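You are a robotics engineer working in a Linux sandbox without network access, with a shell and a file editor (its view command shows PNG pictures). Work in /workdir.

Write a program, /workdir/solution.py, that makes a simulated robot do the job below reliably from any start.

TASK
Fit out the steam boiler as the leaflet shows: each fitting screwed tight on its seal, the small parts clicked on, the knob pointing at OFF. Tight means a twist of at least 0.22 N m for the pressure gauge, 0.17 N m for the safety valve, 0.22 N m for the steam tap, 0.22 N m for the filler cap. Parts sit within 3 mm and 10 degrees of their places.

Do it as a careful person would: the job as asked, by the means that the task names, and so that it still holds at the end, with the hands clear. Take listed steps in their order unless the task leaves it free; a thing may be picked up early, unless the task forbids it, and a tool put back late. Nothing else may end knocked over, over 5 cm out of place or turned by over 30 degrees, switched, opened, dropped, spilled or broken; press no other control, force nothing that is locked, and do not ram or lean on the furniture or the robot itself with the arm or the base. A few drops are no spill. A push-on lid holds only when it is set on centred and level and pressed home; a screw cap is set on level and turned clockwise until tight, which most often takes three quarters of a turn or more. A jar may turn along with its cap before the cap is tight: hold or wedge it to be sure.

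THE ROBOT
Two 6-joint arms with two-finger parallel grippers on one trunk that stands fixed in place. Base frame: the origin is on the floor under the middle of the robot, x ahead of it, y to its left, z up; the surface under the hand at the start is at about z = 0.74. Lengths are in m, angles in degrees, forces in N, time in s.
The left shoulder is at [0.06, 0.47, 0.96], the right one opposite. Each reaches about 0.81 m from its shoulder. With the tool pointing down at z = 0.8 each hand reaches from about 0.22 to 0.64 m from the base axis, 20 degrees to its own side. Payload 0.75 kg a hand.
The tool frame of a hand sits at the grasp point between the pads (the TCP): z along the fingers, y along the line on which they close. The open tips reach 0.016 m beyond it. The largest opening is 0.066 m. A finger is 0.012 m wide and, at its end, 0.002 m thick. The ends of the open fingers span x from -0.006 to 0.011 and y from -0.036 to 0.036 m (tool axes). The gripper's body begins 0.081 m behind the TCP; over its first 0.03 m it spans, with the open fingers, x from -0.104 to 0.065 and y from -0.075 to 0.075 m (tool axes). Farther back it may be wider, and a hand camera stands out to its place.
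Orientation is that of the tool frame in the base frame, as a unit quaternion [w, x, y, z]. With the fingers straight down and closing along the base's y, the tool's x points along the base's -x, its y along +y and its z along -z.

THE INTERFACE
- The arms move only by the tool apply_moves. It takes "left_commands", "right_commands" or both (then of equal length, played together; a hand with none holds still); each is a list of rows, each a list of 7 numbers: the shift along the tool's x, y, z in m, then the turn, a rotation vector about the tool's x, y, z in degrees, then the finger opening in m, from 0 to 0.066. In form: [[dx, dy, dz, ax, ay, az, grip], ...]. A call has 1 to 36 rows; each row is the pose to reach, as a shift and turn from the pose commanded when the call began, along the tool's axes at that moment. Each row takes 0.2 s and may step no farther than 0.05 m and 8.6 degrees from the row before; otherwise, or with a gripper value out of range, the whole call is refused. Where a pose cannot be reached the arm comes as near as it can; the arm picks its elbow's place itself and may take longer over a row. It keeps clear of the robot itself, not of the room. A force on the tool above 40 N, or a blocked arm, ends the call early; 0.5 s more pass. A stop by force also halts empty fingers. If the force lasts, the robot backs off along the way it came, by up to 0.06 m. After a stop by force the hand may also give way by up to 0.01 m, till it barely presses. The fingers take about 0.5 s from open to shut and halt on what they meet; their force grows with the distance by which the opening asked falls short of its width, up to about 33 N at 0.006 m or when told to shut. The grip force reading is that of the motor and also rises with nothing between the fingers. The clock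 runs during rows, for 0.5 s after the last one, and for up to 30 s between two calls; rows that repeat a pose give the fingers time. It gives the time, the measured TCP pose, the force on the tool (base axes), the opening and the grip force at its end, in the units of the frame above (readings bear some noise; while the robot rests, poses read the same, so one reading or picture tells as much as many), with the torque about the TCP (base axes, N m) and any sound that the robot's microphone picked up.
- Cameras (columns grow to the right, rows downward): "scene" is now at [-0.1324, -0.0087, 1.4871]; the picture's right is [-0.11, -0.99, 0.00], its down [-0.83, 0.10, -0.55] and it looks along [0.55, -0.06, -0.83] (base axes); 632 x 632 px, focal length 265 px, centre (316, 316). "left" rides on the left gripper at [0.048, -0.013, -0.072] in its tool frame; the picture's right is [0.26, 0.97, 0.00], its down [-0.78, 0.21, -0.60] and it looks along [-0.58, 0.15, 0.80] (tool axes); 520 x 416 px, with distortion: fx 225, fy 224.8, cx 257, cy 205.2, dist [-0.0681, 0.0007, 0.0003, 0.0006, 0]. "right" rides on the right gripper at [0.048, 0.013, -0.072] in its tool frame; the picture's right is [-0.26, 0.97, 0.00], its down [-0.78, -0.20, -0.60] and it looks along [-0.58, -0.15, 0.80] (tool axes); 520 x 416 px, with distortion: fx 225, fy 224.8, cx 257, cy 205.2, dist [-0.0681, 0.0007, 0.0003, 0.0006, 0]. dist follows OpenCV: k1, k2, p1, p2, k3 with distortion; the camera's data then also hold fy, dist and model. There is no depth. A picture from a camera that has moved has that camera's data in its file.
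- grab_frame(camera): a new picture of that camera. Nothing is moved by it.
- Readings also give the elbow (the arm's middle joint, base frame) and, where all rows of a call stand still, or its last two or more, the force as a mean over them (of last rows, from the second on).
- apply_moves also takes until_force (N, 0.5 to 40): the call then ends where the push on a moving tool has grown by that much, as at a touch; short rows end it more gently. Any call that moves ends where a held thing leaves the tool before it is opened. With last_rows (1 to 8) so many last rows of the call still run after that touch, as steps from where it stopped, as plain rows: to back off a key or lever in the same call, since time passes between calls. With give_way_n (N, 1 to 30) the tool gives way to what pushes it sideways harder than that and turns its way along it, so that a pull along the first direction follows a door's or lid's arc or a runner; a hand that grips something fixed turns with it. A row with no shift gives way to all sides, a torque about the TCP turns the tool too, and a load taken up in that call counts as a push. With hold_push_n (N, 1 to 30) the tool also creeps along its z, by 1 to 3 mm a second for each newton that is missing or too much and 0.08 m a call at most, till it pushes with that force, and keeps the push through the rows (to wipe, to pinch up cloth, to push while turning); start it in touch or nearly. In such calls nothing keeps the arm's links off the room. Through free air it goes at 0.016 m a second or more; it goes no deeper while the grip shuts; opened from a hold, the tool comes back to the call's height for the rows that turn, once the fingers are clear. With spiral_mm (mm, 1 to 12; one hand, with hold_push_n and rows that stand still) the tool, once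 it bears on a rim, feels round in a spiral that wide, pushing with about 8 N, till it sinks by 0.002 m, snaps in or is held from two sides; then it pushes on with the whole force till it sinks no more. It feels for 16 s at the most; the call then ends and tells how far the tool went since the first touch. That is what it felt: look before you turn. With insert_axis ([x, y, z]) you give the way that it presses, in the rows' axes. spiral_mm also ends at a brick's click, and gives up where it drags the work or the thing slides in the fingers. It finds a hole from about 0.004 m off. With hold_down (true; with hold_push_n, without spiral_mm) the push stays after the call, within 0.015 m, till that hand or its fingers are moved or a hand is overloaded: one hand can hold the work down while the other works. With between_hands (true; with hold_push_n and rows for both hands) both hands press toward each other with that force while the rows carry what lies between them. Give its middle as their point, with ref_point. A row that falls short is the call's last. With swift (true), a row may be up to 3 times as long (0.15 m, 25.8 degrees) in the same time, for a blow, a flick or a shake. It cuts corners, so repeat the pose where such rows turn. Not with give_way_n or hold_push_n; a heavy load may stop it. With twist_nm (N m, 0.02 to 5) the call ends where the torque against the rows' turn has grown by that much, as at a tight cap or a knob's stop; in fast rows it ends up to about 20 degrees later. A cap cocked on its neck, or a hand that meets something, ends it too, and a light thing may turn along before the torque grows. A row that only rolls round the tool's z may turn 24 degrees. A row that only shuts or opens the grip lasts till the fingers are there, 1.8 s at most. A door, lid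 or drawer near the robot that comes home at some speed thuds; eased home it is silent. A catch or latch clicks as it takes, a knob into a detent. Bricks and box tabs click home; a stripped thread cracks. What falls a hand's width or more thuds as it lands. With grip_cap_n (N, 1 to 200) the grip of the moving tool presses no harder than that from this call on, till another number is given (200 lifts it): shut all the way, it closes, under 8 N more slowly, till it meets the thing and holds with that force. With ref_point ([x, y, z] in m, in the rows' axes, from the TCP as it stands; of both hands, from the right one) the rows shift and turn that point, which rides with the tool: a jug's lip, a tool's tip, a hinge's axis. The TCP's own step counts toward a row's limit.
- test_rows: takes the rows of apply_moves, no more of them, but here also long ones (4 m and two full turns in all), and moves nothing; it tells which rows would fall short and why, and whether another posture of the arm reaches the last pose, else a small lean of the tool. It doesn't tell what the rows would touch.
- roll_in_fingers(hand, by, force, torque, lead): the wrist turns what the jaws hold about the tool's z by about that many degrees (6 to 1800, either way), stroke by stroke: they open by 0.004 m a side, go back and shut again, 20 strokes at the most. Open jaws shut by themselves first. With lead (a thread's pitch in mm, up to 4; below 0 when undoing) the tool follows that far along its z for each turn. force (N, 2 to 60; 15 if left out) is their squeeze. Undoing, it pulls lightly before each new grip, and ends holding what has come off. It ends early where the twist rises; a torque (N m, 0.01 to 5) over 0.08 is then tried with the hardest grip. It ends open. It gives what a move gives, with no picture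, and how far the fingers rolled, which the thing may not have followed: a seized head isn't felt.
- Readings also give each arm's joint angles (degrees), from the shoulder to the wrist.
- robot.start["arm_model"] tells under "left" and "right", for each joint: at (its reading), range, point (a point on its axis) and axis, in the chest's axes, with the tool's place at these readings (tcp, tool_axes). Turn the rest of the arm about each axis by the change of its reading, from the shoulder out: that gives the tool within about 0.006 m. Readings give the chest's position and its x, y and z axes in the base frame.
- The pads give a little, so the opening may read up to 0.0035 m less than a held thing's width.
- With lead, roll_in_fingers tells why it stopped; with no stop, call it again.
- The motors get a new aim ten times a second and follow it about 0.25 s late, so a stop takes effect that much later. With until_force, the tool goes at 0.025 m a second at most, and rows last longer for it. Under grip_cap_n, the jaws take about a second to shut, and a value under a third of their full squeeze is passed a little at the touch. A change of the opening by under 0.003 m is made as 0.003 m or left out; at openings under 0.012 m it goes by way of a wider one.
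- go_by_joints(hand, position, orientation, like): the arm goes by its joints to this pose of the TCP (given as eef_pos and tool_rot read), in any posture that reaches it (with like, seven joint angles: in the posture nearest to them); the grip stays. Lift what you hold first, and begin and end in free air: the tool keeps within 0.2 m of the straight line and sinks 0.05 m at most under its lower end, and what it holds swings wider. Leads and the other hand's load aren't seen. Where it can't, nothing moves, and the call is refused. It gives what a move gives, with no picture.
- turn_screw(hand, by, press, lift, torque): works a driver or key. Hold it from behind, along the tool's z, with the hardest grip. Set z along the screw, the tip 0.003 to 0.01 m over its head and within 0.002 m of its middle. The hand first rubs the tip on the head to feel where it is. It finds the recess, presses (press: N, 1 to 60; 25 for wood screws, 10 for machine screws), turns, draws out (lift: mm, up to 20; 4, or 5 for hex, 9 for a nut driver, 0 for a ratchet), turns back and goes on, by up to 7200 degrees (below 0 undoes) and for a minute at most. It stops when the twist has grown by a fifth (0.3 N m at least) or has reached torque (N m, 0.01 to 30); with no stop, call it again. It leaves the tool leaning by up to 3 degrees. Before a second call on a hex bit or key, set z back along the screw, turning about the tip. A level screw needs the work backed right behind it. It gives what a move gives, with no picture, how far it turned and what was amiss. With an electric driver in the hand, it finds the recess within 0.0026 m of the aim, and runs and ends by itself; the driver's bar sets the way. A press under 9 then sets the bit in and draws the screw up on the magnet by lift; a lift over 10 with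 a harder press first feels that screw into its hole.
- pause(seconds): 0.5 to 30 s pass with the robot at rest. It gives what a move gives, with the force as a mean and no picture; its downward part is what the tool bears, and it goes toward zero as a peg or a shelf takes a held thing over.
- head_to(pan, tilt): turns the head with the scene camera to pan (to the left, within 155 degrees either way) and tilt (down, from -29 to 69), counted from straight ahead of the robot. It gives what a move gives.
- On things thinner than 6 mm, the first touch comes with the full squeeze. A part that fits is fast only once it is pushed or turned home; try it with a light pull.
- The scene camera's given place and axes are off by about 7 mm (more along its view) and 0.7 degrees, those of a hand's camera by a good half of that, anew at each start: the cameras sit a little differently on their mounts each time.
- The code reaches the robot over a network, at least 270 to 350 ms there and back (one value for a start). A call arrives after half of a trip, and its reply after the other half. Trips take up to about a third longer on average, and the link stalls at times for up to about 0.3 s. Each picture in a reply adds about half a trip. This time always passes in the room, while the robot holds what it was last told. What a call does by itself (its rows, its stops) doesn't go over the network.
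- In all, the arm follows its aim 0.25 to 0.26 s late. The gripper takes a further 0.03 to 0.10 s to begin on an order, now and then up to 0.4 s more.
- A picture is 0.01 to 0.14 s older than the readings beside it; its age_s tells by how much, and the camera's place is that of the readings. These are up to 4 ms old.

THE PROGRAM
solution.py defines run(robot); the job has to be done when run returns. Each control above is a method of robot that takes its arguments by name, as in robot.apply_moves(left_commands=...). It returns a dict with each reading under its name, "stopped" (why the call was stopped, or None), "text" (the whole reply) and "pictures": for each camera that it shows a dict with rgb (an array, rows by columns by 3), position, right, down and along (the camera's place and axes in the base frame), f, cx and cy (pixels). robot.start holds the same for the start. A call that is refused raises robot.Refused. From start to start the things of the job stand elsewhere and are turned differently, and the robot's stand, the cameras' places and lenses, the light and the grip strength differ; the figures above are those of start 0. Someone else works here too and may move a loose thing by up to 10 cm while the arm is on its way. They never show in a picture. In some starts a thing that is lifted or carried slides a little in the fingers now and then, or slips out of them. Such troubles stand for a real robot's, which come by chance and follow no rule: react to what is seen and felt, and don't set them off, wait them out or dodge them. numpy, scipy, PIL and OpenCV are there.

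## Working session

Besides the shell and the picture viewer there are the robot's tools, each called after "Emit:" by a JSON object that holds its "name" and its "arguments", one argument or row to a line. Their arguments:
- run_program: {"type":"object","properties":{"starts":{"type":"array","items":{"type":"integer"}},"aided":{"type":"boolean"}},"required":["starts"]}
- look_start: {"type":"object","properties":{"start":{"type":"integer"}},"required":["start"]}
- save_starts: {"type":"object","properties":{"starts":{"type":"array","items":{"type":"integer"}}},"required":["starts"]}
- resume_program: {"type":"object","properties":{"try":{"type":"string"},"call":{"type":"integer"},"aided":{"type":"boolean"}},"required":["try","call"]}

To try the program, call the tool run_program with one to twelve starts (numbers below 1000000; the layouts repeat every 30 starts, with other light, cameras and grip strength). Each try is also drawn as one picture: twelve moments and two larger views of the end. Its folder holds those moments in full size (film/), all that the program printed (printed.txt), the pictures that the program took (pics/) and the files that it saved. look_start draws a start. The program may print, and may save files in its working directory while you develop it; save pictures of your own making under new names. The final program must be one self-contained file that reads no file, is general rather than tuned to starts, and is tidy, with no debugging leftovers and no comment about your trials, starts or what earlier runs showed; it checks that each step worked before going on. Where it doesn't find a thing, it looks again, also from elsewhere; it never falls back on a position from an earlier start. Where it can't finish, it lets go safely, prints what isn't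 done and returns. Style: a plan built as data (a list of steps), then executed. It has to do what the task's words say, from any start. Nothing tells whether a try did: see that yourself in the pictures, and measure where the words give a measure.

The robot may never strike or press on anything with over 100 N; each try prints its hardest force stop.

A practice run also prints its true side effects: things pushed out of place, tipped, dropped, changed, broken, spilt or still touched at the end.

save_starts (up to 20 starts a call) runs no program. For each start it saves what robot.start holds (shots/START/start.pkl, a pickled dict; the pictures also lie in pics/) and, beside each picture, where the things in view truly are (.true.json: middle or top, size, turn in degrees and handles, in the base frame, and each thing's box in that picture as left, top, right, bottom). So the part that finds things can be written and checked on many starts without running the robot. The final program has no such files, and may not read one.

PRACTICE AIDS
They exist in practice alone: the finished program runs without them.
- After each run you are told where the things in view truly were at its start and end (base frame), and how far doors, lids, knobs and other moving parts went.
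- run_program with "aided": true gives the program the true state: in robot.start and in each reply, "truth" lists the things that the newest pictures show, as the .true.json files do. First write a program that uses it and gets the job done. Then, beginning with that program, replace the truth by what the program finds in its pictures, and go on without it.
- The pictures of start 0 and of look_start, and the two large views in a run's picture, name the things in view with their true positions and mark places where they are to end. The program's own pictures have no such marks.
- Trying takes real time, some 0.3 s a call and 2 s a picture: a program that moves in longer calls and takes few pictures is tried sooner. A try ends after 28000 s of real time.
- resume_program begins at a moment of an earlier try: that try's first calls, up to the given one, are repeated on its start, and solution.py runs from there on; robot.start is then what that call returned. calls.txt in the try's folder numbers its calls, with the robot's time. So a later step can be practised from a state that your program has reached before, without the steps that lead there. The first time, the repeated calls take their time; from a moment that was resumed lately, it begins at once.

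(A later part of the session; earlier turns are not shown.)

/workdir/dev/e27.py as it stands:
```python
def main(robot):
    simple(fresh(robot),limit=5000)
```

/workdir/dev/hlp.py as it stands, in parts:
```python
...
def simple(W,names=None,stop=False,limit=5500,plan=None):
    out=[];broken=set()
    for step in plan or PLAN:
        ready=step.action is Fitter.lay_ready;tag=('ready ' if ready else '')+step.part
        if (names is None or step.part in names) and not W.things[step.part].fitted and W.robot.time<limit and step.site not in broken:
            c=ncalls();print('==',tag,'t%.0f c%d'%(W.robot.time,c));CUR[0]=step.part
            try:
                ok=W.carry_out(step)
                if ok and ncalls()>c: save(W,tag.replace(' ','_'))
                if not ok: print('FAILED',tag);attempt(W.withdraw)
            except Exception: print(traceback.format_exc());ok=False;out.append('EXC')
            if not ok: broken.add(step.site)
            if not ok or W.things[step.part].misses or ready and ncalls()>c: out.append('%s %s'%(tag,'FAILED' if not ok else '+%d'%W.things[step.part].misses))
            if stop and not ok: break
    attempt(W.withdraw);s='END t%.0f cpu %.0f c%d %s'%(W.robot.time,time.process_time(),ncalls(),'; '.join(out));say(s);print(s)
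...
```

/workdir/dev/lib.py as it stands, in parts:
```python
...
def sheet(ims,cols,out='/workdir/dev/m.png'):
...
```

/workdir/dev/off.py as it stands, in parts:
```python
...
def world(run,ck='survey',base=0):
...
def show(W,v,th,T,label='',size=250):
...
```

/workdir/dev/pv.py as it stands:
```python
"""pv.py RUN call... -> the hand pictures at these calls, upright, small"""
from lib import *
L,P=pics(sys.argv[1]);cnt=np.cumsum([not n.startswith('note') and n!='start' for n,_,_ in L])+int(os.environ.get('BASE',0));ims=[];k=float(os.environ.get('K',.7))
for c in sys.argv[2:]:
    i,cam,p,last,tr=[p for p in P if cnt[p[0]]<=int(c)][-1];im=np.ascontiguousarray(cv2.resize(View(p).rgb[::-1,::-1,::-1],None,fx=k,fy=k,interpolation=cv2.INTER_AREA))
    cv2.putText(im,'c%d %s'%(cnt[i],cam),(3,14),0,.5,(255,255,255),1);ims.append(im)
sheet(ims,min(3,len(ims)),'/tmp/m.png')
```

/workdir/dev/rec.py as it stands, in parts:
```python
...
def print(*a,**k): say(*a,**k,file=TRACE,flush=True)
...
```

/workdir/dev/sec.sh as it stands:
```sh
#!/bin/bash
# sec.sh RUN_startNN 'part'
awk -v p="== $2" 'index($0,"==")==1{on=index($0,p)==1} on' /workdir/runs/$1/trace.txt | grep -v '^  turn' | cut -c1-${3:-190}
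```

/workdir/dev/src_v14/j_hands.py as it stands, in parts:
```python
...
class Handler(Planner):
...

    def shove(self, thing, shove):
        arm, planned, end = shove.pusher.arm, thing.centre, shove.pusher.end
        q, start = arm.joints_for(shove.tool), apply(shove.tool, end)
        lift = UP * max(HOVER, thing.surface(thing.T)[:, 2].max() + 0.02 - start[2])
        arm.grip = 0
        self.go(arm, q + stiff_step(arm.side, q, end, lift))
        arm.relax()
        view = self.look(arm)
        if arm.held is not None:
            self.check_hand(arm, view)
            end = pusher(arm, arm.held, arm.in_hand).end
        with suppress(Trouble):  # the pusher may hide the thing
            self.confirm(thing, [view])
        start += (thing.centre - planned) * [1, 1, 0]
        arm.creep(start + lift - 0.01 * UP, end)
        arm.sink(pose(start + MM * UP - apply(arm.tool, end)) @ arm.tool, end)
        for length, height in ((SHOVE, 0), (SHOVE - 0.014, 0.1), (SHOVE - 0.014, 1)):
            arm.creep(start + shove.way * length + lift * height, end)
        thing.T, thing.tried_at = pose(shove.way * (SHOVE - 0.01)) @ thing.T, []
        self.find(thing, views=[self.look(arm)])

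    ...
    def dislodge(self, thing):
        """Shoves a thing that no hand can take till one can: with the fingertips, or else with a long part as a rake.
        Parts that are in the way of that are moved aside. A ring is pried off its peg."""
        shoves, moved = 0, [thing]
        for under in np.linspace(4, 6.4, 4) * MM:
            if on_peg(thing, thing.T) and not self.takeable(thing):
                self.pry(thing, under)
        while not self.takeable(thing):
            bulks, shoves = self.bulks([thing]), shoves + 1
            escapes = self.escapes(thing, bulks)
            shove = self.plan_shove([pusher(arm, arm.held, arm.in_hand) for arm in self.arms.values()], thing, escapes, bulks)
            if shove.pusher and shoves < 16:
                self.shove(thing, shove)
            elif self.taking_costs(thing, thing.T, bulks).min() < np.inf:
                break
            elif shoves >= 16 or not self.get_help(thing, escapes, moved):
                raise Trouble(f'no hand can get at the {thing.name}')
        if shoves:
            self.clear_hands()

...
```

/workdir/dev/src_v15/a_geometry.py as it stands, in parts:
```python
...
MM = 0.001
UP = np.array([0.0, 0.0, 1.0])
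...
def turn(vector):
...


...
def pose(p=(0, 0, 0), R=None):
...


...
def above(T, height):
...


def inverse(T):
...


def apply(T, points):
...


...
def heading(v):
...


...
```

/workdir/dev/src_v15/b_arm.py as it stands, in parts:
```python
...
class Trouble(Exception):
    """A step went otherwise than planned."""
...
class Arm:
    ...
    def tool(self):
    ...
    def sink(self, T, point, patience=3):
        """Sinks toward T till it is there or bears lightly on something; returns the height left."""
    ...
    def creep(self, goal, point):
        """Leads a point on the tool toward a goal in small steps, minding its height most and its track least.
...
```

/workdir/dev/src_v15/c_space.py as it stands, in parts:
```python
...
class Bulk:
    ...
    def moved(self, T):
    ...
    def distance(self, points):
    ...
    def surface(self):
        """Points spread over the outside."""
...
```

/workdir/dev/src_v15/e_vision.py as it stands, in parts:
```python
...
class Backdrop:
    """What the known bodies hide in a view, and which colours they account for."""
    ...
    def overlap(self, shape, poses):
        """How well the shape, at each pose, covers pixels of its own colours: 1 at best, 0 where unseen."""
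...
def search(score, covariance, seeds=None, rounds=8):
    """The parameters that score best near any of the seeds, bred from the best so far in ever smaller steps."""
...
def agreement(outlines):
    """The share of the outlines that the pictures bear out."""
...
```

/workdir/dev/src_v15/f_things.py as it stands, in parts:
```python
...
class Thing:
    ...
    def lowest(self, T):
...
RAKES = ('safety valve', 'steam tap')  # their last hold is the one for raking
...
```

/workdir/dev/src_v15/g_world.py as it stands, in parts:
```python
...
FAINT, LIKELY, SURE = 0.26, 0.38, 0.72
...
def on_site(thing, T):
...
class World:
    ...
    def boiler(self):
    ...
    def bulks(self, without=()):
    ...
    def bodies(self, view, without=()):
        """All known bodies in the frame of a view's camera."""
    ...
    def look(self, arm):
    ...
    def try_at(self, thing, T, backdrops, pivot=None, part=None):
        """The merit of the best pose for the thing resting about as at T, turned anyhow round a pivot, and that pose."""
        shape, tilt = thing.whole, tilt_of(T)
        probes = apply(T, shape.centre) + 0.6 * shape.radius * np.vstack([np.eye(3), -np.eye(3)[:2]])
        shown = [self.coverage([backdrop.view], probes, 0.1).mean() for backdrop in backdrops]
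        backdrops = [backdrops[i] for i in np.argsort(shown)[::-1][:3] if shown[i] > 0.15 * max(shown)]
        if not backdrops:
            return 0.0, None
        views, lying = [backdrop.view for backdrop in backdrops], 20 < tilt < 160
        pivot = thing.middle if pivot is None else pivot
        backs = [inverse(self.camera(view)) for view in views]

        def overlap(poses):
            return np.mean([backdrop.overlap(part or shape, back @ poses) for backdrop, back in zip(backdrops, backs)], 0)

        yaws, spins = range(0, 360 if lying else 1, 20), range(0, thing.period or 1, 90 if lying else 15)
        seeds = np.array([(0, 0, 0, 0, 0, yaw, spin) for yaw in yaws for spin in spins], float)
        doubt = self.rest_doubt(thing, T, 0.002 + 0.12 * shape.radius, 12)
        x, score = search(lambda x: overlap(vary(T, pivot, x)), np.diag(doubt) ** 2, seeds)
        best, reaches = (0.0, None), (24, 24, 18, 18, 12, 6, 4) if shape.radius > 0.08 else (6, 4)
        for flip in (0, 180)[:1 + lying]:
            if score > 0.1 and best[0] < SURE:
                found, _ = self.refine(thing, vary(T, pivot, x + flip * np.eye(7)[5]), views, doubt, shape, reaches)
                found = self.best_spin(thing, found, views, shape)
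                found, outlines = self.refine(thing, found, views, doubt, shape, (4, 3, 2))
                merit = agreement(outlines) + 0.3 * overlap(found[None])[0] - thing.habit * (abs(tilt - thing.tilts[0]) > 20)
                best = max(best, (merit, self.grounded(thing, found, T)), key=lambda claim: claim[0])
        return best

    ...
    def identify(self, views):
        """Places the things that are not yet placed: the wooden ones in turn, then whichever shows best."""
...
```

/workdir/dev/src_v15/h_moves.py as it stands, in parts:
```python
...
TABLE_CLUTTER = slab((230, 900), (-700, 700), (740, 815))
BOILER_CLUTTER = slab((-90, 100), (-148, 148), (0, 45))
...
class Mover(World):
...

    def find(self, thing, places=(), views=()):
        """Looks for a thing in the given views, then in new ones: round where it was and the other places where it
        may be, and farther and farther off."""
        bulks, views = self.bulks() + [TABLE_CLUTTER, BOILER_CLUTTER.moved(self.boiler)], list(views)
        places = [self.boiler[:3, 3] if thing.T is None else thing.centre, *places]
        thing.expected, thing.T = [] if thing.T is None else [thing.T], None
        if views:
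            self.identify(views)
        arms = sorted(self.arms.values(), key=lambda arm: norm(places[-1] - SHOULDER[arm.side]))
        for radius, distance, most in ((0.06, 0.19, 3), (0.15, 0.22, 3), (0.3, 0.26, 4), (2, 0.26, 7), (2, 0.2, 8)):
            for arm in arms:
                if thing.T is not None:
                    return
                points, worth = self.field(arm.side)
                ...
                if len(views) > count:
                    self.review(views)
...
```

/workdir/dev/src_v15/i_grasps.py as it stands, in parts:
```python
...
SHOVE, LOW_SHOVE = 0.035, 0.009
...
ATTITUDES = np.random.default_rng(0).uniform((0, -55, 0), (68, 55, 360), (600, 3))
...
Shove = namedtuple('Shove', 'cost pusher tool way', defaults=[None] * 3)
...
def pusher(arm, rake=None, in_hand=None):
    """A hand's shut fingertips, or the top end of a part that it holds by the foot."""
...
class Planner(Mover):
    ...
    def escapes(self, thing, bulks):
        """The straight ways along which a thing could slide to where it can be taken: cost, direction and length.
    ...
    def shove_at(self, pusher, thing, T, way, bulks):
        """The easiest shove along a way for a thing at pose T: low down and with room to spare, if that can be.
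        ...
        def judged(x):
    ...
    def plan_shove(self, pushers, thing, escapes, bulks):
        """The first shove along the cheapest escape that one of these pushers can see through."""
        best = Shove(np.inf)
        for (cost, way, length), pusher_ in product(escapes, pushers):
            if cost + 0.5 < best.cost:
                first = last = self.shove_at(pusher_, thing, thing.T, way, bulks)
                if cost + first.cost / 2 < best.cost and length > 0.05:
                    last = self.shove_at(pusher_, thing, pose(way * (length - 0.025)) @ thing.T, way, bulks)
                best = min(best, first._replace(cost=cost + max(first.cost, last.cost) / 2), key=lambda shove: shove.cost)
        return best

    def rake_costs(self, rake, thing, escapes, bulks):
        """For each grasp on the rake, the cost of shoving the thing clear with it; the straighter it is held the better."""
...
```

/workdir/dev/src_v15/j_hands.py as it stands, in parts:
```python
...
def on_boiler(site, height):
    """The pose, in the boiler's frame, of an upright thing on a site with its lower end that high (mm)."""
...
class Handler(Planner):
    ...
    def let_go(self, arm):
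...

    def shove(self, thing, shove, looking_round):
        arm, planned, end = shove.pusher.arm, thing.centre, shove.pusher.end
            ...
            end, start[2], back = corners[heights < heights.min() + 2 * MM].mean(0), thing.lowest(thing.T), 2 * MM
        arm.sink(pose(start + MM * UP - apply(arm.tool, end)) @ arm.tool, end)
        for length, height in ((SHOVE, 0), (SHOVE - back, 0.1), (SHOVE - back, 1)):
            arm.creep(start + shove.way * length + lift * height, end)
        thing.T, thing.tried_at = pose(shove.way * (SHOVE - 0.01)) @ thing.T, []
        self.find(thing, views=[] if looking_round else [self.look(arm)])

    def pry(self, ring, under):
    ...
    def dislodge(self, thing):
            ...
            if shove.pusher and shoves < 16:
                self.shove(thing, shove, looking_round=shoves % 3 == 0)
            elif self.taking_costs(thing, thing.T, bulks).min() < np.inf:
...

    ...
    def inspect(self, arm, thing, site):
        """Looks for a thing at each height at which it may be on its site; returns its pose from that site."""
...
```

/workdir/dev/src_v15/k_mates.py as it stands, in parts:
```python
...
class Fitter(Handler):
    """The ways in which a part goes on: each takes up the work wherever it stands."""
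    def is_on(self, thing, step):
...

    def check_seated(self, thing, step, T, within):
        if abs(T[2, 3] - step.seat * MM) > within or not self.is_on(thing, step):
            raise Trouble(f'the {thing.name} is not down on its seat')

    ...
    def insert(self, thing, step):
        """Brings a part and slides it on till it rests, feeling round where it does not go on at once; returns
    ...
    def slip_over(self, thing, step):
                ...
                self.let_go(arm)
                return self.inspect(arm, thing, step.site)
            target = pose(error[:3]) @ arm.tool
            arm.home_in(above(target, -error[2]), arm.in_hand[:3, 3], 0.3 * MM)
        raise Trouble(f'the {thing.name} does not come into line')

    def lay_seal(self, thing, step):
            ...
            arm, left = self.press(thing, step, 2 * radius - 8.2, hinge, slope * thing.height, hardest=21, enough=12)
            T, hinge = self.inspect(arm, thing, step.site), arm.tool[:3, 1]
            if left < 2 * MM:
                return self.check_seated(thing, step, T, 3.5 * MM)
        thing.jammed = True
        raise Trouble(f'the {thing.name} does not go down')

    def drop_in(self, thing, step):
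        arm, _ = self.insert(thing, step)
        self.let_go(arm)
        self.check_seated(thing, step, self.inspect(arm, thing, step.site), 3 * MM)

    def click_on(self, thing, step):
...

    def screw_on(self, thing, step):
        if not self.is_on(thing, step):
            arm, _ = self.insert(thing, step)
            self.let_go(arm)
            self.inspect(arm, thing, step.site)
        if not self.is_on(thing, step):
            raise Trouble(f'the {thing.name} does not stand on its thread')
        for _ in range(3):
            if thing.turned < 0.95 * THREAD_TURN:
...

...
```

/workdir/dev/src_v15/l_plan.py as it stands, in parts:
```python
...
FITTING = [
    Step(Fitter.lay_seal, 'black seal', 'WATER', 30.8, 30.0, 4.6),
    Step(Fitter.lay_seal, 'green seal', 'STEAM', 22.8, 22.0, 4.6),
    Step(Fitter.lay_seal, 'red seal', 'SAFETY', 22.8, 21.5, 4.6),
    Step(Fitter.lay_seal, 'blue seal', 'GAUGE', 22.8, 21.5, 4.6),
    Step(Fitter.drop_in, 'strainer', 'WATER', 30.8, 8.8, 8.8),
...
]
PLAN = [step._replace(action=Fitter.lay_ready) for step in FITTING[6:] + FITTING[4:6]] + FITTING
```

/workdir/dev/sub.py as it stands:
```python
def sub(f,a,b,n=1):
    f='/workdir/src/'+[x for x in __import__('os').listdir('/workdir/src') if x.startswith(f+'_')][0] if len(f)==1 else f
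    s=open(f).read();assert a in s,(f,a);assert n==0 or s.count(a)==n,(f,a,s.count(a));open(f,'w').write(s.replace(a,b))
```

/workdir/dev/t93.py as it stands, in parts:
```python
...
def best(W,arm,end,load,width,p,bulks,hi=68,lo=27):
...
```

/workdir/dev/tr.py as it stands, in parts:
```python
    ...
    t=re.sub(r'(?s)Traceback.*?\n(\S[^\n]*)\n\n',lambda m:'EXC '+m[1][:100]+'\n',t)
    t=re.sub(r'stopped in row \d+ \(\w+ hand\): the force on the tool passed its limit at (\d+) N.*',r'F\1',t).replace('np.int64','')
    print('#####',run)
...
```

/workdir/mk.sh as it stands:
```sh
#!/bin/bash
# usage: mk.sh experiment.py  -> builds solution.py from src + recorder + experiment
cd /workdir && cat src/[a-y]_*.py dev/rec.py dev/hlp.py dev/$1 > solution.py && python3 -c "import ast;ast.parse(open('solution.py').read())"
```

```bash
cd /workdir/dev; cat off.py; cat > /tmp/t.py <<'E'
from off import *
W,V=world('098_start184','ready_red_lens')
g=W.things['pressure gauge'];print(g.T.round(3),W.boiler[:3,3],W.leaflet[:3,3],heading(W.leaflet[:3,0]))
b=W.bulks([g]);es=W.escapes(g,b);print([(round(c,1),round(heading(w)),l) for c,w,l in es])
pts=g.surface(above(g.T,3*MM))[:,:3];print([round(x.distance(pts).min()*1e3) for x in b][:8])
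for n in RAKES:
    r=W.things[n];c=W.rake_costs(r,g,es,W.bulks([g,r]));print(n,c[:,-1,[0,-1],0])
E
python - < /tmp/t.py; K=.6 python pv.py 098_start184 290 335 340 345
```

```text
"""offline world: W,V=world(run,ck); V(call) -> view"""
from lib import *
TN=lambda n:n.replace('blue stopper','blue outlet stopper').replace(' lens',' lamp lens')
def world(run,ck='survey',base=0):
    L,P=pics(run);d=pickle.load(open('/workdir/runs/%s/ck_%s.pkl'%((run,ck) if ':' not in ck else tuple(ck.split(':'))),'rb'))
    class R: start=L[0][2]
    W=Fitter(R());W.adopt(d['errors'],d['doubt']);W.boiler_guess,W.leaflet=d['boiler_guess'],d['leaflet'];W.tints=d.get('tints',W.tints)
    for n,(T,f) in d['things'].items(): W.things[n].T,W.things[n].fitted=T,f
    for s,(p,m) in d['first'].items(): v=W.first_views[s]=View(p);v.side,v.width,v.held,v.window=s,WIDE,None,None
    W.cnt=np.cumsum([not n.startswith('note') and n!='start' for n,_,_ in L])+base;W.L,W.P=L,P
    def V(c):
        i,cam,p,last,tr=[p for p in P if W.cnt[p[0]]<=int(c) and p[1]!='scene'][-1];arm=W.arms[cam];arm.take_reading(last)
        v=View(p,W.tints[cam]);v.side,v.read,v.width,v.held,v.in_hand,v.window,v.truth,v.call=cam,arm.read,arm.width,None,None,None,tr,W.cnt[i];return v
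    return W,V
def show(W,v,th,T,label='',size=250):
    o=Outline(v,th.shape,inverse(W.camera(v))@T,W.hand_bodies(v),2);h=size/2
    uv=v.project(apply(inverse(W.camera(v))@T,th.shape.corners));lo,hi=uv.min(0),uv.max(0);m=(lo+hi)/2;k=h/(max((hi-lo).max(),30)*.9)
    im=cv2.warpAffine(v.rgb[:,:,::-1].copy(),np.array([[k,0,h-k*m[0]],[0,k,h-k*m[1]]]),(size,size),flags=cv2.INTER_CUBIC)
    if o.count:
        for q,g in zip(v.project(o.points),o.weight*(np.abs(o.offset)<.8)): cv2.circle(im,tuple(((q-m)*k+h).round().astype(int)),1,(255,255,0) if g>.25 else (255,0,255),-1)
    im=np.ascontiguousarray(im[::-1,::-1]);cv2.putText(im,label,(3,14),0,.5,(255,255,255),1);return im
def brief(th,T): return None if T is None else '%s t%.0f h%.0f'%((apply(T,th.shape.centre)*1e3).round(),tilt_of(T),heading(T[:3,2]))
[[ 0.82 -0.01 -0.57  0.65]
 [-0.46  0.57 -0.68  0.06]
 [ 0.33  0.82  0.47  0.75]
 [ 0.    0.    0.    1.  ]] [0.49 0.06 0.84] [0.73 0.13 0.74] -0.6524886916582614
[(np.float64(4.5), -75, np.float64(0.13999999999999999)), (np.float64(4.8), 75, np.float64(0.13999999999999999)), (np.float64(5.7), -90, np.float64(0.13999999999999999)), (np.float64(5.8), 90, np.float64(0.16))]
[413, 642, 591, 68, 17, 14, 100, 175]
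safety valve [[inf inf]
 [inf inf]]
steam tap [[inf inf]
 [inf inf]]
```

View /tmp/m.png

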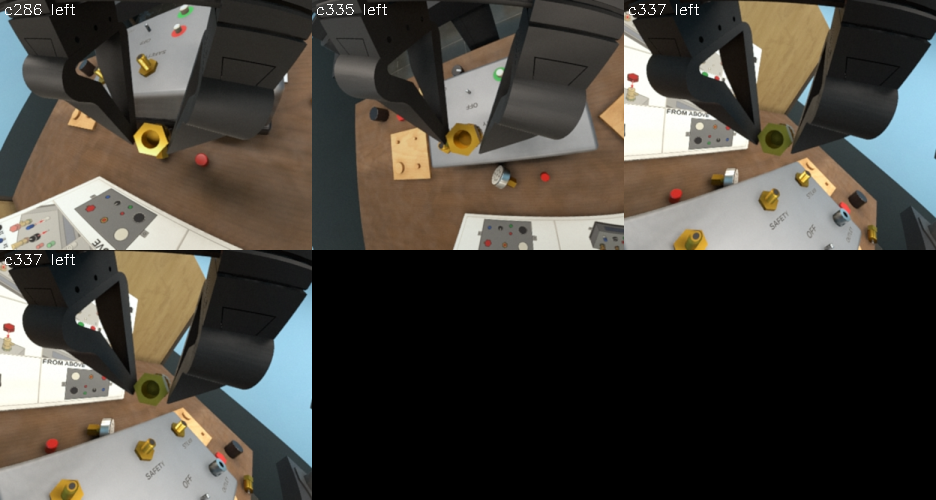

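```bash
cd /workdir/dev; python - <<'E'
from sub import sub
sub('g',"            if score > 0.1 and best[0] < SURE:","            if (score > 0.1 or on_site(thing, T)) and best[0] < SURE:")
E
cat > /tmp/t.py <<'E'
from off import *
W,V=world('098_start182','blue_seal')
th=W.things['strainer'];step=FITTING[4]
heights = np.linspace(step.seat, step.entry, int((step.entry - step.seat) / 5) + 2)
th.haunts=[W.boiler@on_boiler('WATER',h) for h in heights];th.T=None
cs=[W.cnt[p[0]] for p in W.P if 1150<W.cnt[p[0]]<1185];print(cs)
ims=[]
for grp in (cs[:1],cs[1:4],cs[4:7],cs[7:10],[8,10,13],[16,18,20],[33,35,38],[1101],[1024]):
    vs=[V(c) for c in grp];B=[Backdrop(v,W.bodies(v)) for v in vs]
    r=[W.try_at(th,T,B) for T in th.haunts];print(grp,[(round(m,2),None if T is None else round((T[2,3]-W.boiler[2,3])*1e3)) for m,T in r])
    m,T=max(r,key=lambda x:x[0])
    if T is not None: ims.append(show(W,vs[0],th,T,'%d %.2f'%(grp[0],m)))
sheet(ims,5,'/tmp/m.png')
E
python - < /tmp/t.py | sed 's/np.float64//g; s/np.int64//g'
```

```text
[(1151), (1156), (1159), (1161), (1164), (1167), (1169), (1171), (1174), (1176), (1179), (1181), (1183)]
[(1151)] [((0.45), 11), ((0.44), 13), ((0.46), 14), ((0.38), 18), ((0.35), 20), ((0.26), 29)]
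[(1156), (1159), (1161)] [((0.37), 13), ((0.37), 13), ((0.37), 13), ((0.37), 14), ((0.33), 15), ((0.13), 29)]
[(1164), (1167), (1169)] [((0.3), 9), ((0.24), 11), ((0.14), 18), ((0.11), 24), ((0.14), 23), ((0.14), 32)]
[(1171), (1174), (1176)] [((0.41), 11), ((0.42), 11), ((0.4), 12), ((0.21), 31), ((0.21), 31), ((0.07), 28)]
[8, 10, 13] [((0.14), 9), ((0.11), 13), ((0.12), 22), ((0.14), 25), ((0.14), 27), ((0.16), 31)]
[16, 18, 20] [((0.17), 9), ((0.05), 13), ((0.08), 17), ((0.1), 21), ((0.09), 26), ((0.09), 30)]
[33, 35, 38] [((0.15), 10), ((0.11), 11), ((0.11), 16), ((0.1), 20), ((0.09), 23), ((0.1), 31)]
[1101] [(0.0, None), (0.0, None), (0.0, None), (0.0, None), (0.0, None), (0.0, None)]
[1024] [(0.0, None), (0.0, None), (0.0, None), (0.0, None), (0.0, None), (0.0, None)]
```

View /tmp/m.png

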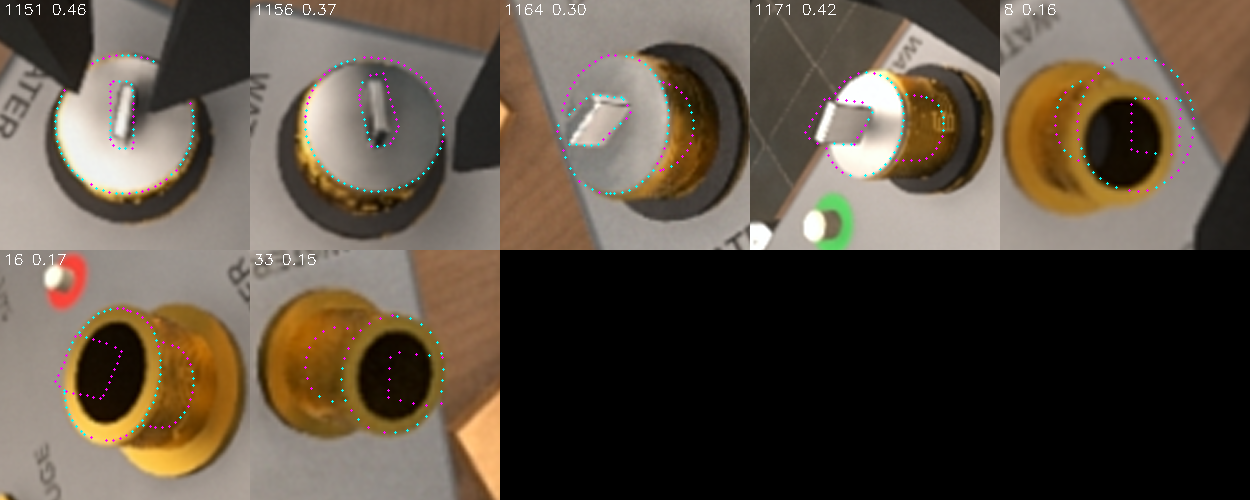

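```bash
cd /workdir/dev; python - <<'E'
from sub import sub
sub('g','''        for flip in (0, 180)[:1 + lying]:
            if (score > 0.1 or on_site(thing, T)) and best[0] < SURE:
''','''        credit = 0.1 * on_site(thing, T) - thing.habit * (abs(tilt - thing.tilts[0]) > 20)
        for flip in (0, 180)[:1 + lying]:
            if (score > 0.1 or credit > 0) and best[0] < SURE:
''')
sub('g',"merit = agreement(outlines) + 0.3 * overlap(found[None])[0] - thing.habit * (abs(tilt - thing.tilts[0]) > 20)","merit = agreement(outlines) + 0.3 * overlap(found[None])[0] + credit")
sub('k','''    def check_seated(self, thing, step, T, within):
        if abs(T[2, 3] - step.seat * MM) > within or not self.is_on(thing, step):
''','''    def check_seated(self, thing, step, within):
        if abs(thing.T[2, 3] - self.boiler[2, 3] - step.seat * MM) > within or not self.is_on(thing, step):
''')
sub('k','''            T, hinge = self.inspect(arm, thing, step.site), arm.tool[:3, 1]
            if left < 2 * MM:
                return self.check_seated(thing, step, T, 3.5 * MM)
''','''            self.inspect(arm, thing, step.site)
            hinge = arm.tool[:3, 1]
            if left < 2 * MM:
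                return self.check_seated(thing, step, 3.5 * MM)
''')
sub('k','''        arm, _ = self.insert(thing, step)
        self.let_go(arm)
        self.check_seated(thing, step, self.inspect(arm, thing, step.site), 3 * MM)
''','''        self.set_on(thing, step)
        thing.jammed = thing.misses % 3 == 2
        self.check_seated(thing, step, 5 * MM)
''')
sub('j','''    def shove(self, thing, shove, looking_round):''','''    def shove(self, thing, shove):''')
sub('j','''        arm.sink(pose(start + MM * UP - apply(arm.tool, end)) @ arm.tool, end)
        for length, height in ((SHOVE, 0), (SHOVE - back, 0.1), (SHOVE - back, 1)):
            arm.creep(start + shove.way * length + lift * height, end)
        thing.T, thing.tried_at = pose(shove.way * (SHOVE - 0.01)) @ thing.T, []
        self.find(thing, views=[] if looking_round else [self.look(arm)])
''','''        if arm.sink(pose(start + MM * UP - apply(arm.tool, end)) @ arm.tool, end, patience=6) < 0.008:
            arm.creep(start + shove.way * SHOVE, end)
            start += shove.way * (SHOVE - back)
            arm.creep(start + 0.1 * lift, end)
            thing.T, thing.tried_at = pose(shove.way * (SHOVE - 0.01)) @ thing.T, []
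        arm.creep(start + lift, end)
        self.find(thing)
''')
sub('j',"self.shove(thing, shove, looking_round=shoves % 3 == 0)","self.shove(thing, shove)")
sub('h','''    def find(self, thing, places=(), views=()):
        """Looks for a thing in the given views, then in new ones: round where it was and the other places where it
        may be, and farther and farther off."""
        bulks, views = self.bulks() + [TABLE_CLUTTER, BOILER_CLUTTER.moved(self.boiler)], list(views)
''','''    def find(self, thing, places=()):
        """Looks for a thing round where it was and the other places where it may be, then farther and farther off."""
        bulks, views = self.bulks() + [TABLE_CLUTTER, BOILER_CLUTTER.moved(self.boiler)], []
''')
sub('h','''        if views:
            self.identify(views)
''','')
E
cat > /tmp/t.py <<'E'
from off import *
import time
W,V=world('098_start184','ready_red_lens')
g=W.things['pressure gauge']
b=W.bulks([g]);es=W.escapes(g,b)
r=W.things['safety valve'];h=r.holds[-1]
for c,way,l in es:
  for lean in (0,-1):
    t=time.time();o=[]
    for gone in np.arange(0,l,0.025):
        o.append('/'.join('%.0f'%W.shove_at(pusher(a,r,inverse(h.tools[lean,0])),g,pose(way*gone)@g.T,way,W.bulks([g,r])).cost for a in W.arms.values()))
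    print(round(heading(way)),lean,o,round(time.time()-t,1))
E
python - < /tmp/t.py
```

```text
-75 0 ['1/inf', '1/inf', '3/inf', 'inf/inf', 'inf/4', 'inf/2'] 1.6
-75 -1 ['1/inf', '2/inf', '3/inf', 'inf/inf', 'inf/3', 'inf/3'] 1.3
75 0 ['inf/inf', '5/inf', '2/inf', '2/inf', '1/inf', '1/inf'] 1.3
75 -1 ['inf/5', 'inf/inf', '6/inf', '4/inf', '2/inf', '1/inf'] 1.3
-90 0 ['1/inf', '2/inf', '3/inf', 'inf/inf', 'inf/3', 'inf/2'] 1.5
-90 -1 ['2/inf', '2/inf', 'inf/inf', 'inf/5', 'inf/3', 'inf/2'] 1.5
90 0 ['inf/inf', '3/inf', '2/inf', '2/inf', '1/inf', '1/inf', '1/inf'] 1.8
90 -1 ['inf/5', '5/inf', '2/inf', '2/inf', '1/inf', '1/inf', '1/inf'] 1.8
```

```bash
cd /workdir/dev; python - <<'E'
from sub import sub
sub('i','''        """The first shove along the cheapest escape that one of these pushers can see through."""
        best = Shove(np.inf)
        for (cost, way, length), pusher_ in product(escapes, pushers):
            if cost + 0.5 < best.cost:
                first = last = self.shove_at(pusher_, thing, thing.T, way, bulks)
                if cost + first.cost / 2 < best.cost and length > 0.05:
                    last = self.shove_at(pusher_, thing, pose(way * (length - 0.025)) @ thing.T, way, bulks)
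                best = min(best, first._replace(cost=cost + max(first.cost, last.cost) / 2), key=lambda shove: shove.cost)
        return best
''','''        """The first shove along the cheapest escape that one of these pushers can see through, or failing that,
        both arms with a rake in turn."""
        best = Shove(np.inf)
        for (cost, way, length), pusher_ in product(escapes, pushers):
            def cost_at(gone, arms):
                return min(self.shove_at(pusher_._replace(arm=arm), thing, pose(way * gone) @ thing.T, way, bulks).cost
                           for arm in arms) / 2

            if cost + 0.5 < best.cost:
                first = self.shove_at(pusher_, thing, thing.T, way, bulks)
                worst = first.cost / 2
                if cost + worst < best.cost and length > 0.05:
                    worst = max(worst, cost_at(length - 0.025, [pusher_.arm]))
                    if pusher_.width and np.isinf(min(worst, best.cost)):
                        worst = 9 + max(cost_at(gone, self.arms.values()) for gone in np.arange(0.03, length, 0.03))
                best = min(best, first._replace(cost=cost + worst), key=lambda shove: shove.cost)
        return best
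''')
sub('k','''    def drop_in(self, thing, step):
''','''    def set_on(self, thing, step):
        if not self.is_on(thing, step):
            arm, _ = self.insert(thing, step)
            self.let_go(arm)
            self.inspect(arm, thing, step.site)
        if not self.is_on(thing, step):
            raise Trouble(f'the {thing.name} does not stand on its site')

    def drop_in(self, thing, step):
''')
sub('k','''        thing.jammed = thing.misses % 3 == 2
        self.check_seated(thing, step, 5 * MM)
''','''        self.check_seated(thing, step, 5 * MM)
''')
sub('k','''not self.is_on(thing, step):
            raise Trouble(f'the {thing.name} is not down on its seat')''','''not self.is_on(thing, step):
            thing.jammed = thing.misses % 4 == 3
            raise Trouble(f'the {thing.name} is not down on its seat')''')
sub('k','''    def screw_on(self, thing, step):
        if not self.is_on(thing, step):
            arm, _ = self.insert(thing, step)
            self.let_go(arm)
            self.inspect(arm, thing, step.site)
        if not self.is_on(thing, step):
            raise Trouble(f'the {thing.name} does not stand on its thread')
''','''    def screw_on(self, thing, step):
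        self.set_on(thing, step)
''')
sub('l','''PLAN = [step._replace(action=Fitter.lay_ready) for step in FITTING[6:] + FITTING[4:6]] + FITTING
''','''LAYING_READY = [step._replace(action=Fitter.lay_ready) for step in FITTING[6:] + FITTING[4:6]]
PLAN = 2 * LAYING_READY + FITTING  # twice, as one part may bar another's way
''')
E
cat > /tmp/t.py <<'E'
from off import *
import time
W,V=world('098_start184','ready_red_lens')
g=W.things['pressure gauge']
b=W.bulks([g]);es=W.escapes(g,b)
for n in RAKES:
    t=time.time();r=W.things[n];c=W.rake_costs(r,g,es,W.bulks([g,r]));print(n,c[:,-1,[0,-1],0],time.time()-t)
E
python - < /tmp/t.py; cd ..; dev/sec.sh 098_start190 'ready pressure gauge' 150 | grep -v creep; dev/sec.sh 098_start190 'red lens' 150; dev/sec.sh 098_start184 'steam tap' 150
```

```text
safety valve [[inf inf]
 [inf inf]] 7.687933444976807
steam tap [[inf inf]
 [inf inf]] 4.722725868225098
== ready pressure gauge t130 c56
 take safety valve c58 right hold 2 lean 48 [0.572, -0.233, 0.752] y31.0 t90
  held c73 w23.9 g27 [0.52, 0.48] [-0.8 -0.1  0.1 -9.1  3.3 11.5] [0.566, -0.236, 0.784] y29.0 t91
  shove pressure gauge c73 t196 [589.  13. 763.] tilt 0 [0.592, 0.012, 0.762] y-103.0 t0 4.0 right rake way 60 h14
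  sink c96 n15 [-0.7 -0.4 -2.3  1.   0.2] w23.8 F19 [0.592, 0.012, 0.762] y-103.0 t0 
  shove pressure gauge c124 t273 [594.  33. 760.] tilt 62 [0.599, 0.034, 0.76] y-89.0 t65 3.4 right rake way 60 h15
  sink c150 n20 [-0.3 -0.6 -1.8  0.1  1.8] w23.9 F13 [0.599, 0.034, 0.76] y-89.0 t65 
  shove pressure gauge c181 t371 [603.  48. 758.] tilt 57 [0.608, 0.048, 0.76] y-90.0 t65 2.7 right rake way 75 h12
  sink c206 n18 [-1.6 -0.6 -3.2 -1.6 -0.6] w23.9 F26 [0.608, 0.048, 0.76] y-90.0 t65 
  set c254 [ 340. -431.  753.] t89 [0.35, -0.439, 0.753] y115.0 t89
 take safety valve c255 right hold 0 lean 9 [0.35, -0.439, 0.753] y-174.0 t90
  held c266 w23.8 g27 [0.75, 0.66] [-0.3 -0.   0.9 11.1 -3.1 -1.1] [0.348, -0.44, 0.79] y157.0 t87
  set c278 [290.   1. 753.] t90 [0.301, 0.0, 0.753] y178.0 t89
 take safety valve c278 left hold 0 lean 8 [0.301, 0.0, 0.753] y178.0 t89
  held c290 w23.8 g27 [0.5, 0.51] [-0.7 -0.   1.1 -0.5  0.1 -0.1] [0.3, 0.001, 0.789] y-106.0 t90
  set c301 [327. 431. 752.] t91 [0.326, 0.427, 0.752] y-62.0 t90
 take safety valve c301 left hold 2 lean 44 [0.326, 0.427, 0.752] y-62.0 t90
  held c314 w27.4 g26 [0.82, 0.81] [ 1.   0.1 -0.7 -1.4  0.9 -0.7] [0.326, 0.427, 0.791] y-61.0 t90
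  shove pressure gauge c314 t619 [612.  72. 765.] tilt 90 [0.615, 0.073, 0.765] y-11.0 t91 4.5 left rake way 105 h20
  sink c334 n15 [ 0.3  0.4  0.   0.3 -0.5] w27.4 F24 [0.615, 0.073, 0.765] y-11.0 t91 
  shove pressure gauge c360 t693 [578.  84. 765.] tilt 92 [0.583, 0.085, 0.765] y159.0 t91 4.1 left rake way 75 h23
  sink c380 n14 [-0.3  0.7  0.1 -0.6  0.3] w27.3 F27 [0.583, 0.085, 0.765] y159.0 t91 
  shove pressure gauge c414 t790 [578. 109. 765.] tilt 91 [0.583, 0.109, 0.765] y163.0 t91 3.3 left rake way 60 h21
  sink c435 n15 [-0.   0.4  0.3  1.   1.3] w27.1 F6 [0.583, 0.109, 0.765] y163.0 t91 
  shove pressure gauge c455 t854 [588. 130. 764.] tilt 89 [0.593, 0.128, 0.765] y166.0 t91 3.0 left rake way 0 h19
  sink c471 n11 [-1.2  0.7 -4.   2.   1.1] w26.9 F25 [0.593, 0.128, 0.765] y166.0 t91 
  shove pressure gauge c499 t917 [624. 118. 765.] tilt 92 [0.628, 0.118, 0.765] y-11.0 t91 3.0 left rake way 90 h13
  sink c517 n11 [-0.7  0.  -0.9 -0.4 -0.9] w26.9 F11 [0.628, 0.118, 0.765] y-11.0 t91 
  set c558 [328. 432. 753.] t89 [0.335, 0.434, 0.752] y-27.0 t90
 take pressure gauge c559 left hold 0 lean 18 [0.628, 0.14, 0.765] y-36.0 t91
  held c573 w48.2 g27 [0.54, 0.53] [ 0.7 -0.1  0.6  3.8  0.1 -1.4] [0.625, 0.139, 0.797] y-33.0 t92
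  set c586 [424. 286. 769.] t65 [0.445, 0.296, 0.76] y82.0 t66
 take pressure gauge c586 left hold 0 lean 40 [0.445, 0.296, 0.76] y82.0 t66
  held c597 w48.8 g27 [0.75, 0.74] [ 0.   0.1  0.   1.6 -0.2 -2.1] [0.445, 0.293, 0.798] y81.0 t66
  set c606 [423. 290. 786.] t0 [0.424, 0.287, 0.762] y31.0 t0
ck ready_pressure_gauge 606
== red lens t3144 c1750
 take red lens c1750 left hold 0 lean 38 [0.597, 0.178, 0.748] y93.0 t0
red lens, try 1: the red lens is not where it was
 take red lens c1762 left hold 0 lean 15 [0.573, 0.23, 0.748] y93.0 t0
  held c1776 w15.9 g27 [0.77, 0.75] [-0.1 -0.1 -0.6  0.2 -0.1  0.1] [0.569, 0.231, 0.784] y93.0 t1
   sight c1789 [-0.2 -0.  10.3  0.1  0.3] [0.56, 0.56] [0.429, 0.085, 0.861] y98.0 t0
  sink c1803 n4 [-0.1  0.4 -0.3  0.5  0.7] w15.9 F5 [0.429, 0.085, 0.85] y98.0 t1 
  push c1809 n6 left 0.2 click 1 l lean 15 [-0.5  0.2] [0.429, 0.085, 0.849] y97.0 t0
ck red_lens 1811
== steam tap t2564 c1326
 take steam tap c1326 right hold 0 lean 44 [0.301, -0.278, 0.751] y-166.0 t95
  held c1339 w23.4 g33 [0.8, 0.67] [ -0.8  -0.1  -1.3 125.5   0.5  91.9] [0.301, -0.279, 0.789] y-165.0 t96
steam tap, try 1: the steam tap sits badly in the hand
  set c1353 [ 387. -372.  754.] t95 [0.394, -0.367, 0.751] y92.0 t95
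 take steam tap c1360 right hold 0 lean 51 [0.394, -0.367, 0.751] y92.0 t95
  held c1370 w23.6 g33 [0.57, 0.55] [ 1.5 -0.1  0.7  1.9 -1.  -1.7] [0.391, -0.368, 0.787] y92.0 t96
   sight c1383 [ 0.2 -0.8 14.7 -0.7 -0.2] [0.68, 0.66] [0.545, -0.04, 0.898] y90.0 t1
  sink c1395 n4 [-0.5  0.  -0.7 -1.5  0.2] w23.6 F20 [0.544, -0.039, 0.883] y92.0 t1 
  seat c1398 [ 0.3  0.7 10.9] tilt 0.2 head 92 [0.545, -0.039, 0.882] y92.0 t0
  strokes c1398 right 75 lean 38 run_down
  seat c1478 [0.4 0.7 7.4] tilt 0.3 head 98 [0.544, -0.039, 0.877] y98.0 t0
  strokes c1478 right 45 lean 38 pull_tight
  twists w66 [0.27, 0.21, 0.17, 0.17, -0.0, 0.07]  0.877] y98.0 t0
  twists w27 [0.07, 0.58]  0.877] y98.0 t0
ck steam_tap 1504
```

```bash
cd /workdir/dev; head -12 lib.py; cat > /tmp/t.py <<'E'
from off import *
import time
W,V=world('098_start184','ready_red_lens')
g=W.things['pressure gauge']
b=W.bulks([g]);es=W.escapes(g,b)
r=W.things['safety valve'];h=r.holds[-1]
for c,way,l in es:
  for lean in (0,-1):
    t=time.time();o=[]
    for gone in np.arange(0,.1,0.01):
        o.append('/'.join('%.0f'%W.shove_at(pusher(a,r,inverse(h.tools[lean,0])),g,pose(way*gone)@g.T,way,W.bulks([g,r])).cost for a in W.arms.values()))
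    print(round(heading(way)),lean,' '.join(o),round(time.time()-t,1))
E
python - < /tmp/t.py
```

```text
import os;os.environ['OMP_NUM_THREADS']=os.environ['OPENBLAS_NUM_THREADS']='1'
import sys,glob,pickle,json,time
exec(''.join(open(f).read() for f in sorted(glob.glob('/workdir/src/[a-y]_*.py'))))
np.set_printoptions(precision=2,suppress=True,linewidth=200)
def getlog(run): return pickle.load(open(f'/workdir/runs/{run}/log.pkl','rb'))
def things_of(t): return {a['name']:a for a in (t.get('things',[]) if isinstance(t,dict) else t or [])}
class Lazy(dict):
    def __missing__(s,k):
        if k=='rgb': return cv2.imread(s['file'])[:,:,::-1].copy()
        raise KeyError(k)
def pics(run):
    """(index in log, camera, picture dict, last reading, truth)"""
-75 0 1/inf 1/inf 1/inf 2/inf 2/inf 3/inf 4/inf inf/inf inf/inf inf/inf 2.6
-75 -1 1/inf 1/inf 2/inf inf/inf 2/inf 3/inf inf/inf inf/inf inf/inf inf/inf 2.0
75 0 inf/inf inf/inf inf/inf 4/inf 3/inf 2/inf 2/inf 2/inf 2/inf 1/inf 2.2
75 -1 inf/5 inf/inf inf/inf inf/inf inf/inf 6/inf 3/inf 3/inf 4/inf 2/inf 1.8
-90 0 1/inf 1/inf 1/inf 2/inf 2/inf 3/inf inf/inf inf/inf inf/inf inf/4 2.3
-90 -1 2/inf 2/inf 2/inf inf/inf inf/inf inf/inf 5/inf inf/6 inf/5 inf/3 1.9
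90 0 inf/inf 6/inf 4/inf 3/inf 2/inf 2/inf 2/inf 2/inf 1/inf 2/inf 2.5
90 -1 inf/5 inf/inf 5/inf inf/inf 4/inf 2/inf 2/inf 2/inf 2/inf 2/inf 2.0
```

```bash
cd /workdir/dev; python - <<'E'
from sub import sub
sub('i',"(68, 55, 360), (600, 3))","(68, 55, 360), (2400, 3))")
sub('i','''        It is sought over the hand's attitude, and the pusher's height and its distance from the thing.
        A ring that lies flat is dragged by its hole."""''','''        It is sought over the hand's attitude, and the pusher's height and its distance from the thing, more widely
        after each miss. A ring that lies flat is dragged by its hole."""''')
sub('i','''        foot[2] = thing.lowest(T)
''','''        foot[2], zeal = thing.lowest(T), min(thing.misses, 3)
''')
sub('i',"(behind[:, 0] > flank - 1.5 * MM)]","(behind[:, 0] > flank - (1.5 + 4 * zeal) * MM)]")
sub('i','''        seeds = np.c_[ATTITUDES, np.full(len(ATTITUDES), 0.013), np.resize([LOW_SHOVE, highest, highest], len(ATTITUDES))]
''','''        count = 600 * (1 + zeal)
        seeds = np.c_[ATTITUDES[:count], np.full(count, 0.013), np.resize([LOW_SHOVE, highest, highest], count)]
''')
sub('i',"seeds[np.argsort(costs)[:12]], 5)","seeds[np.argsort(costs)[:12]], 5 + zeal)")
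sub('i',"""            x, _ = search(lambda x: -judged(x)[0], np.diag([5, 8, 12, 0.003, 0.005]) ** 2, seeds[np.argsort(costs)[:12]], 5 + zeal)
""","""            x, _ = search(lambda x: -judged(x)[0], np.diag([5, 8, 12, 0.003, 0.005]) ** 2,
                          seeds[np.argsort(costs)[:12]], 5 + zeal)
""")
E
cat > /tmp/t.py <<'E'
from off import *
import time
W,V=world('098_start184','ready_red_lens')
g=W.things['pressure gauge']
b=W.bulks([g]);es=W.escapes(g,b)
for g.misses in (1,2,3):
    t=time.time();r=W.things[RAKES[0]];c=W.rake_costs(r,g,es,W.bulks([g,r]));print(c[:,-1,[0,-1],0].ravel(),time.time()-t)
E
python - < /tmp/t.py
```

```text
[0.   0.02 7.4  7.81] 8.004634380340576
[0.   0.23 8.55 8.67] 10.237858533859253
[0.   0.04 8.75 8.85] 12.097058773040771
```

```bash
cd /workdir && sed -i 's/            if not ok: broken.add(step.site)/            if not ok and not ready: broken.add(step.site)/' dev/hlp.py && ./mk.sh e27.py && cat > dev/fl.sh <<'E'
#!/bin/bash
cd /workdir; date; grep -E ', try |^FAILED|Traceback' runs/$1_*/trace.txt | sed "s#runs/$1_start##; s#/trace.txt##" | cut -c1-140; grep -c '^  shove' runs/$1_*/trace.txt | sed "s#runs/$1_start##; s#/trace.txt##" | tr '\n' ' '
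E
chmod +x dev/fl.sh
```

```text
(no output)
```

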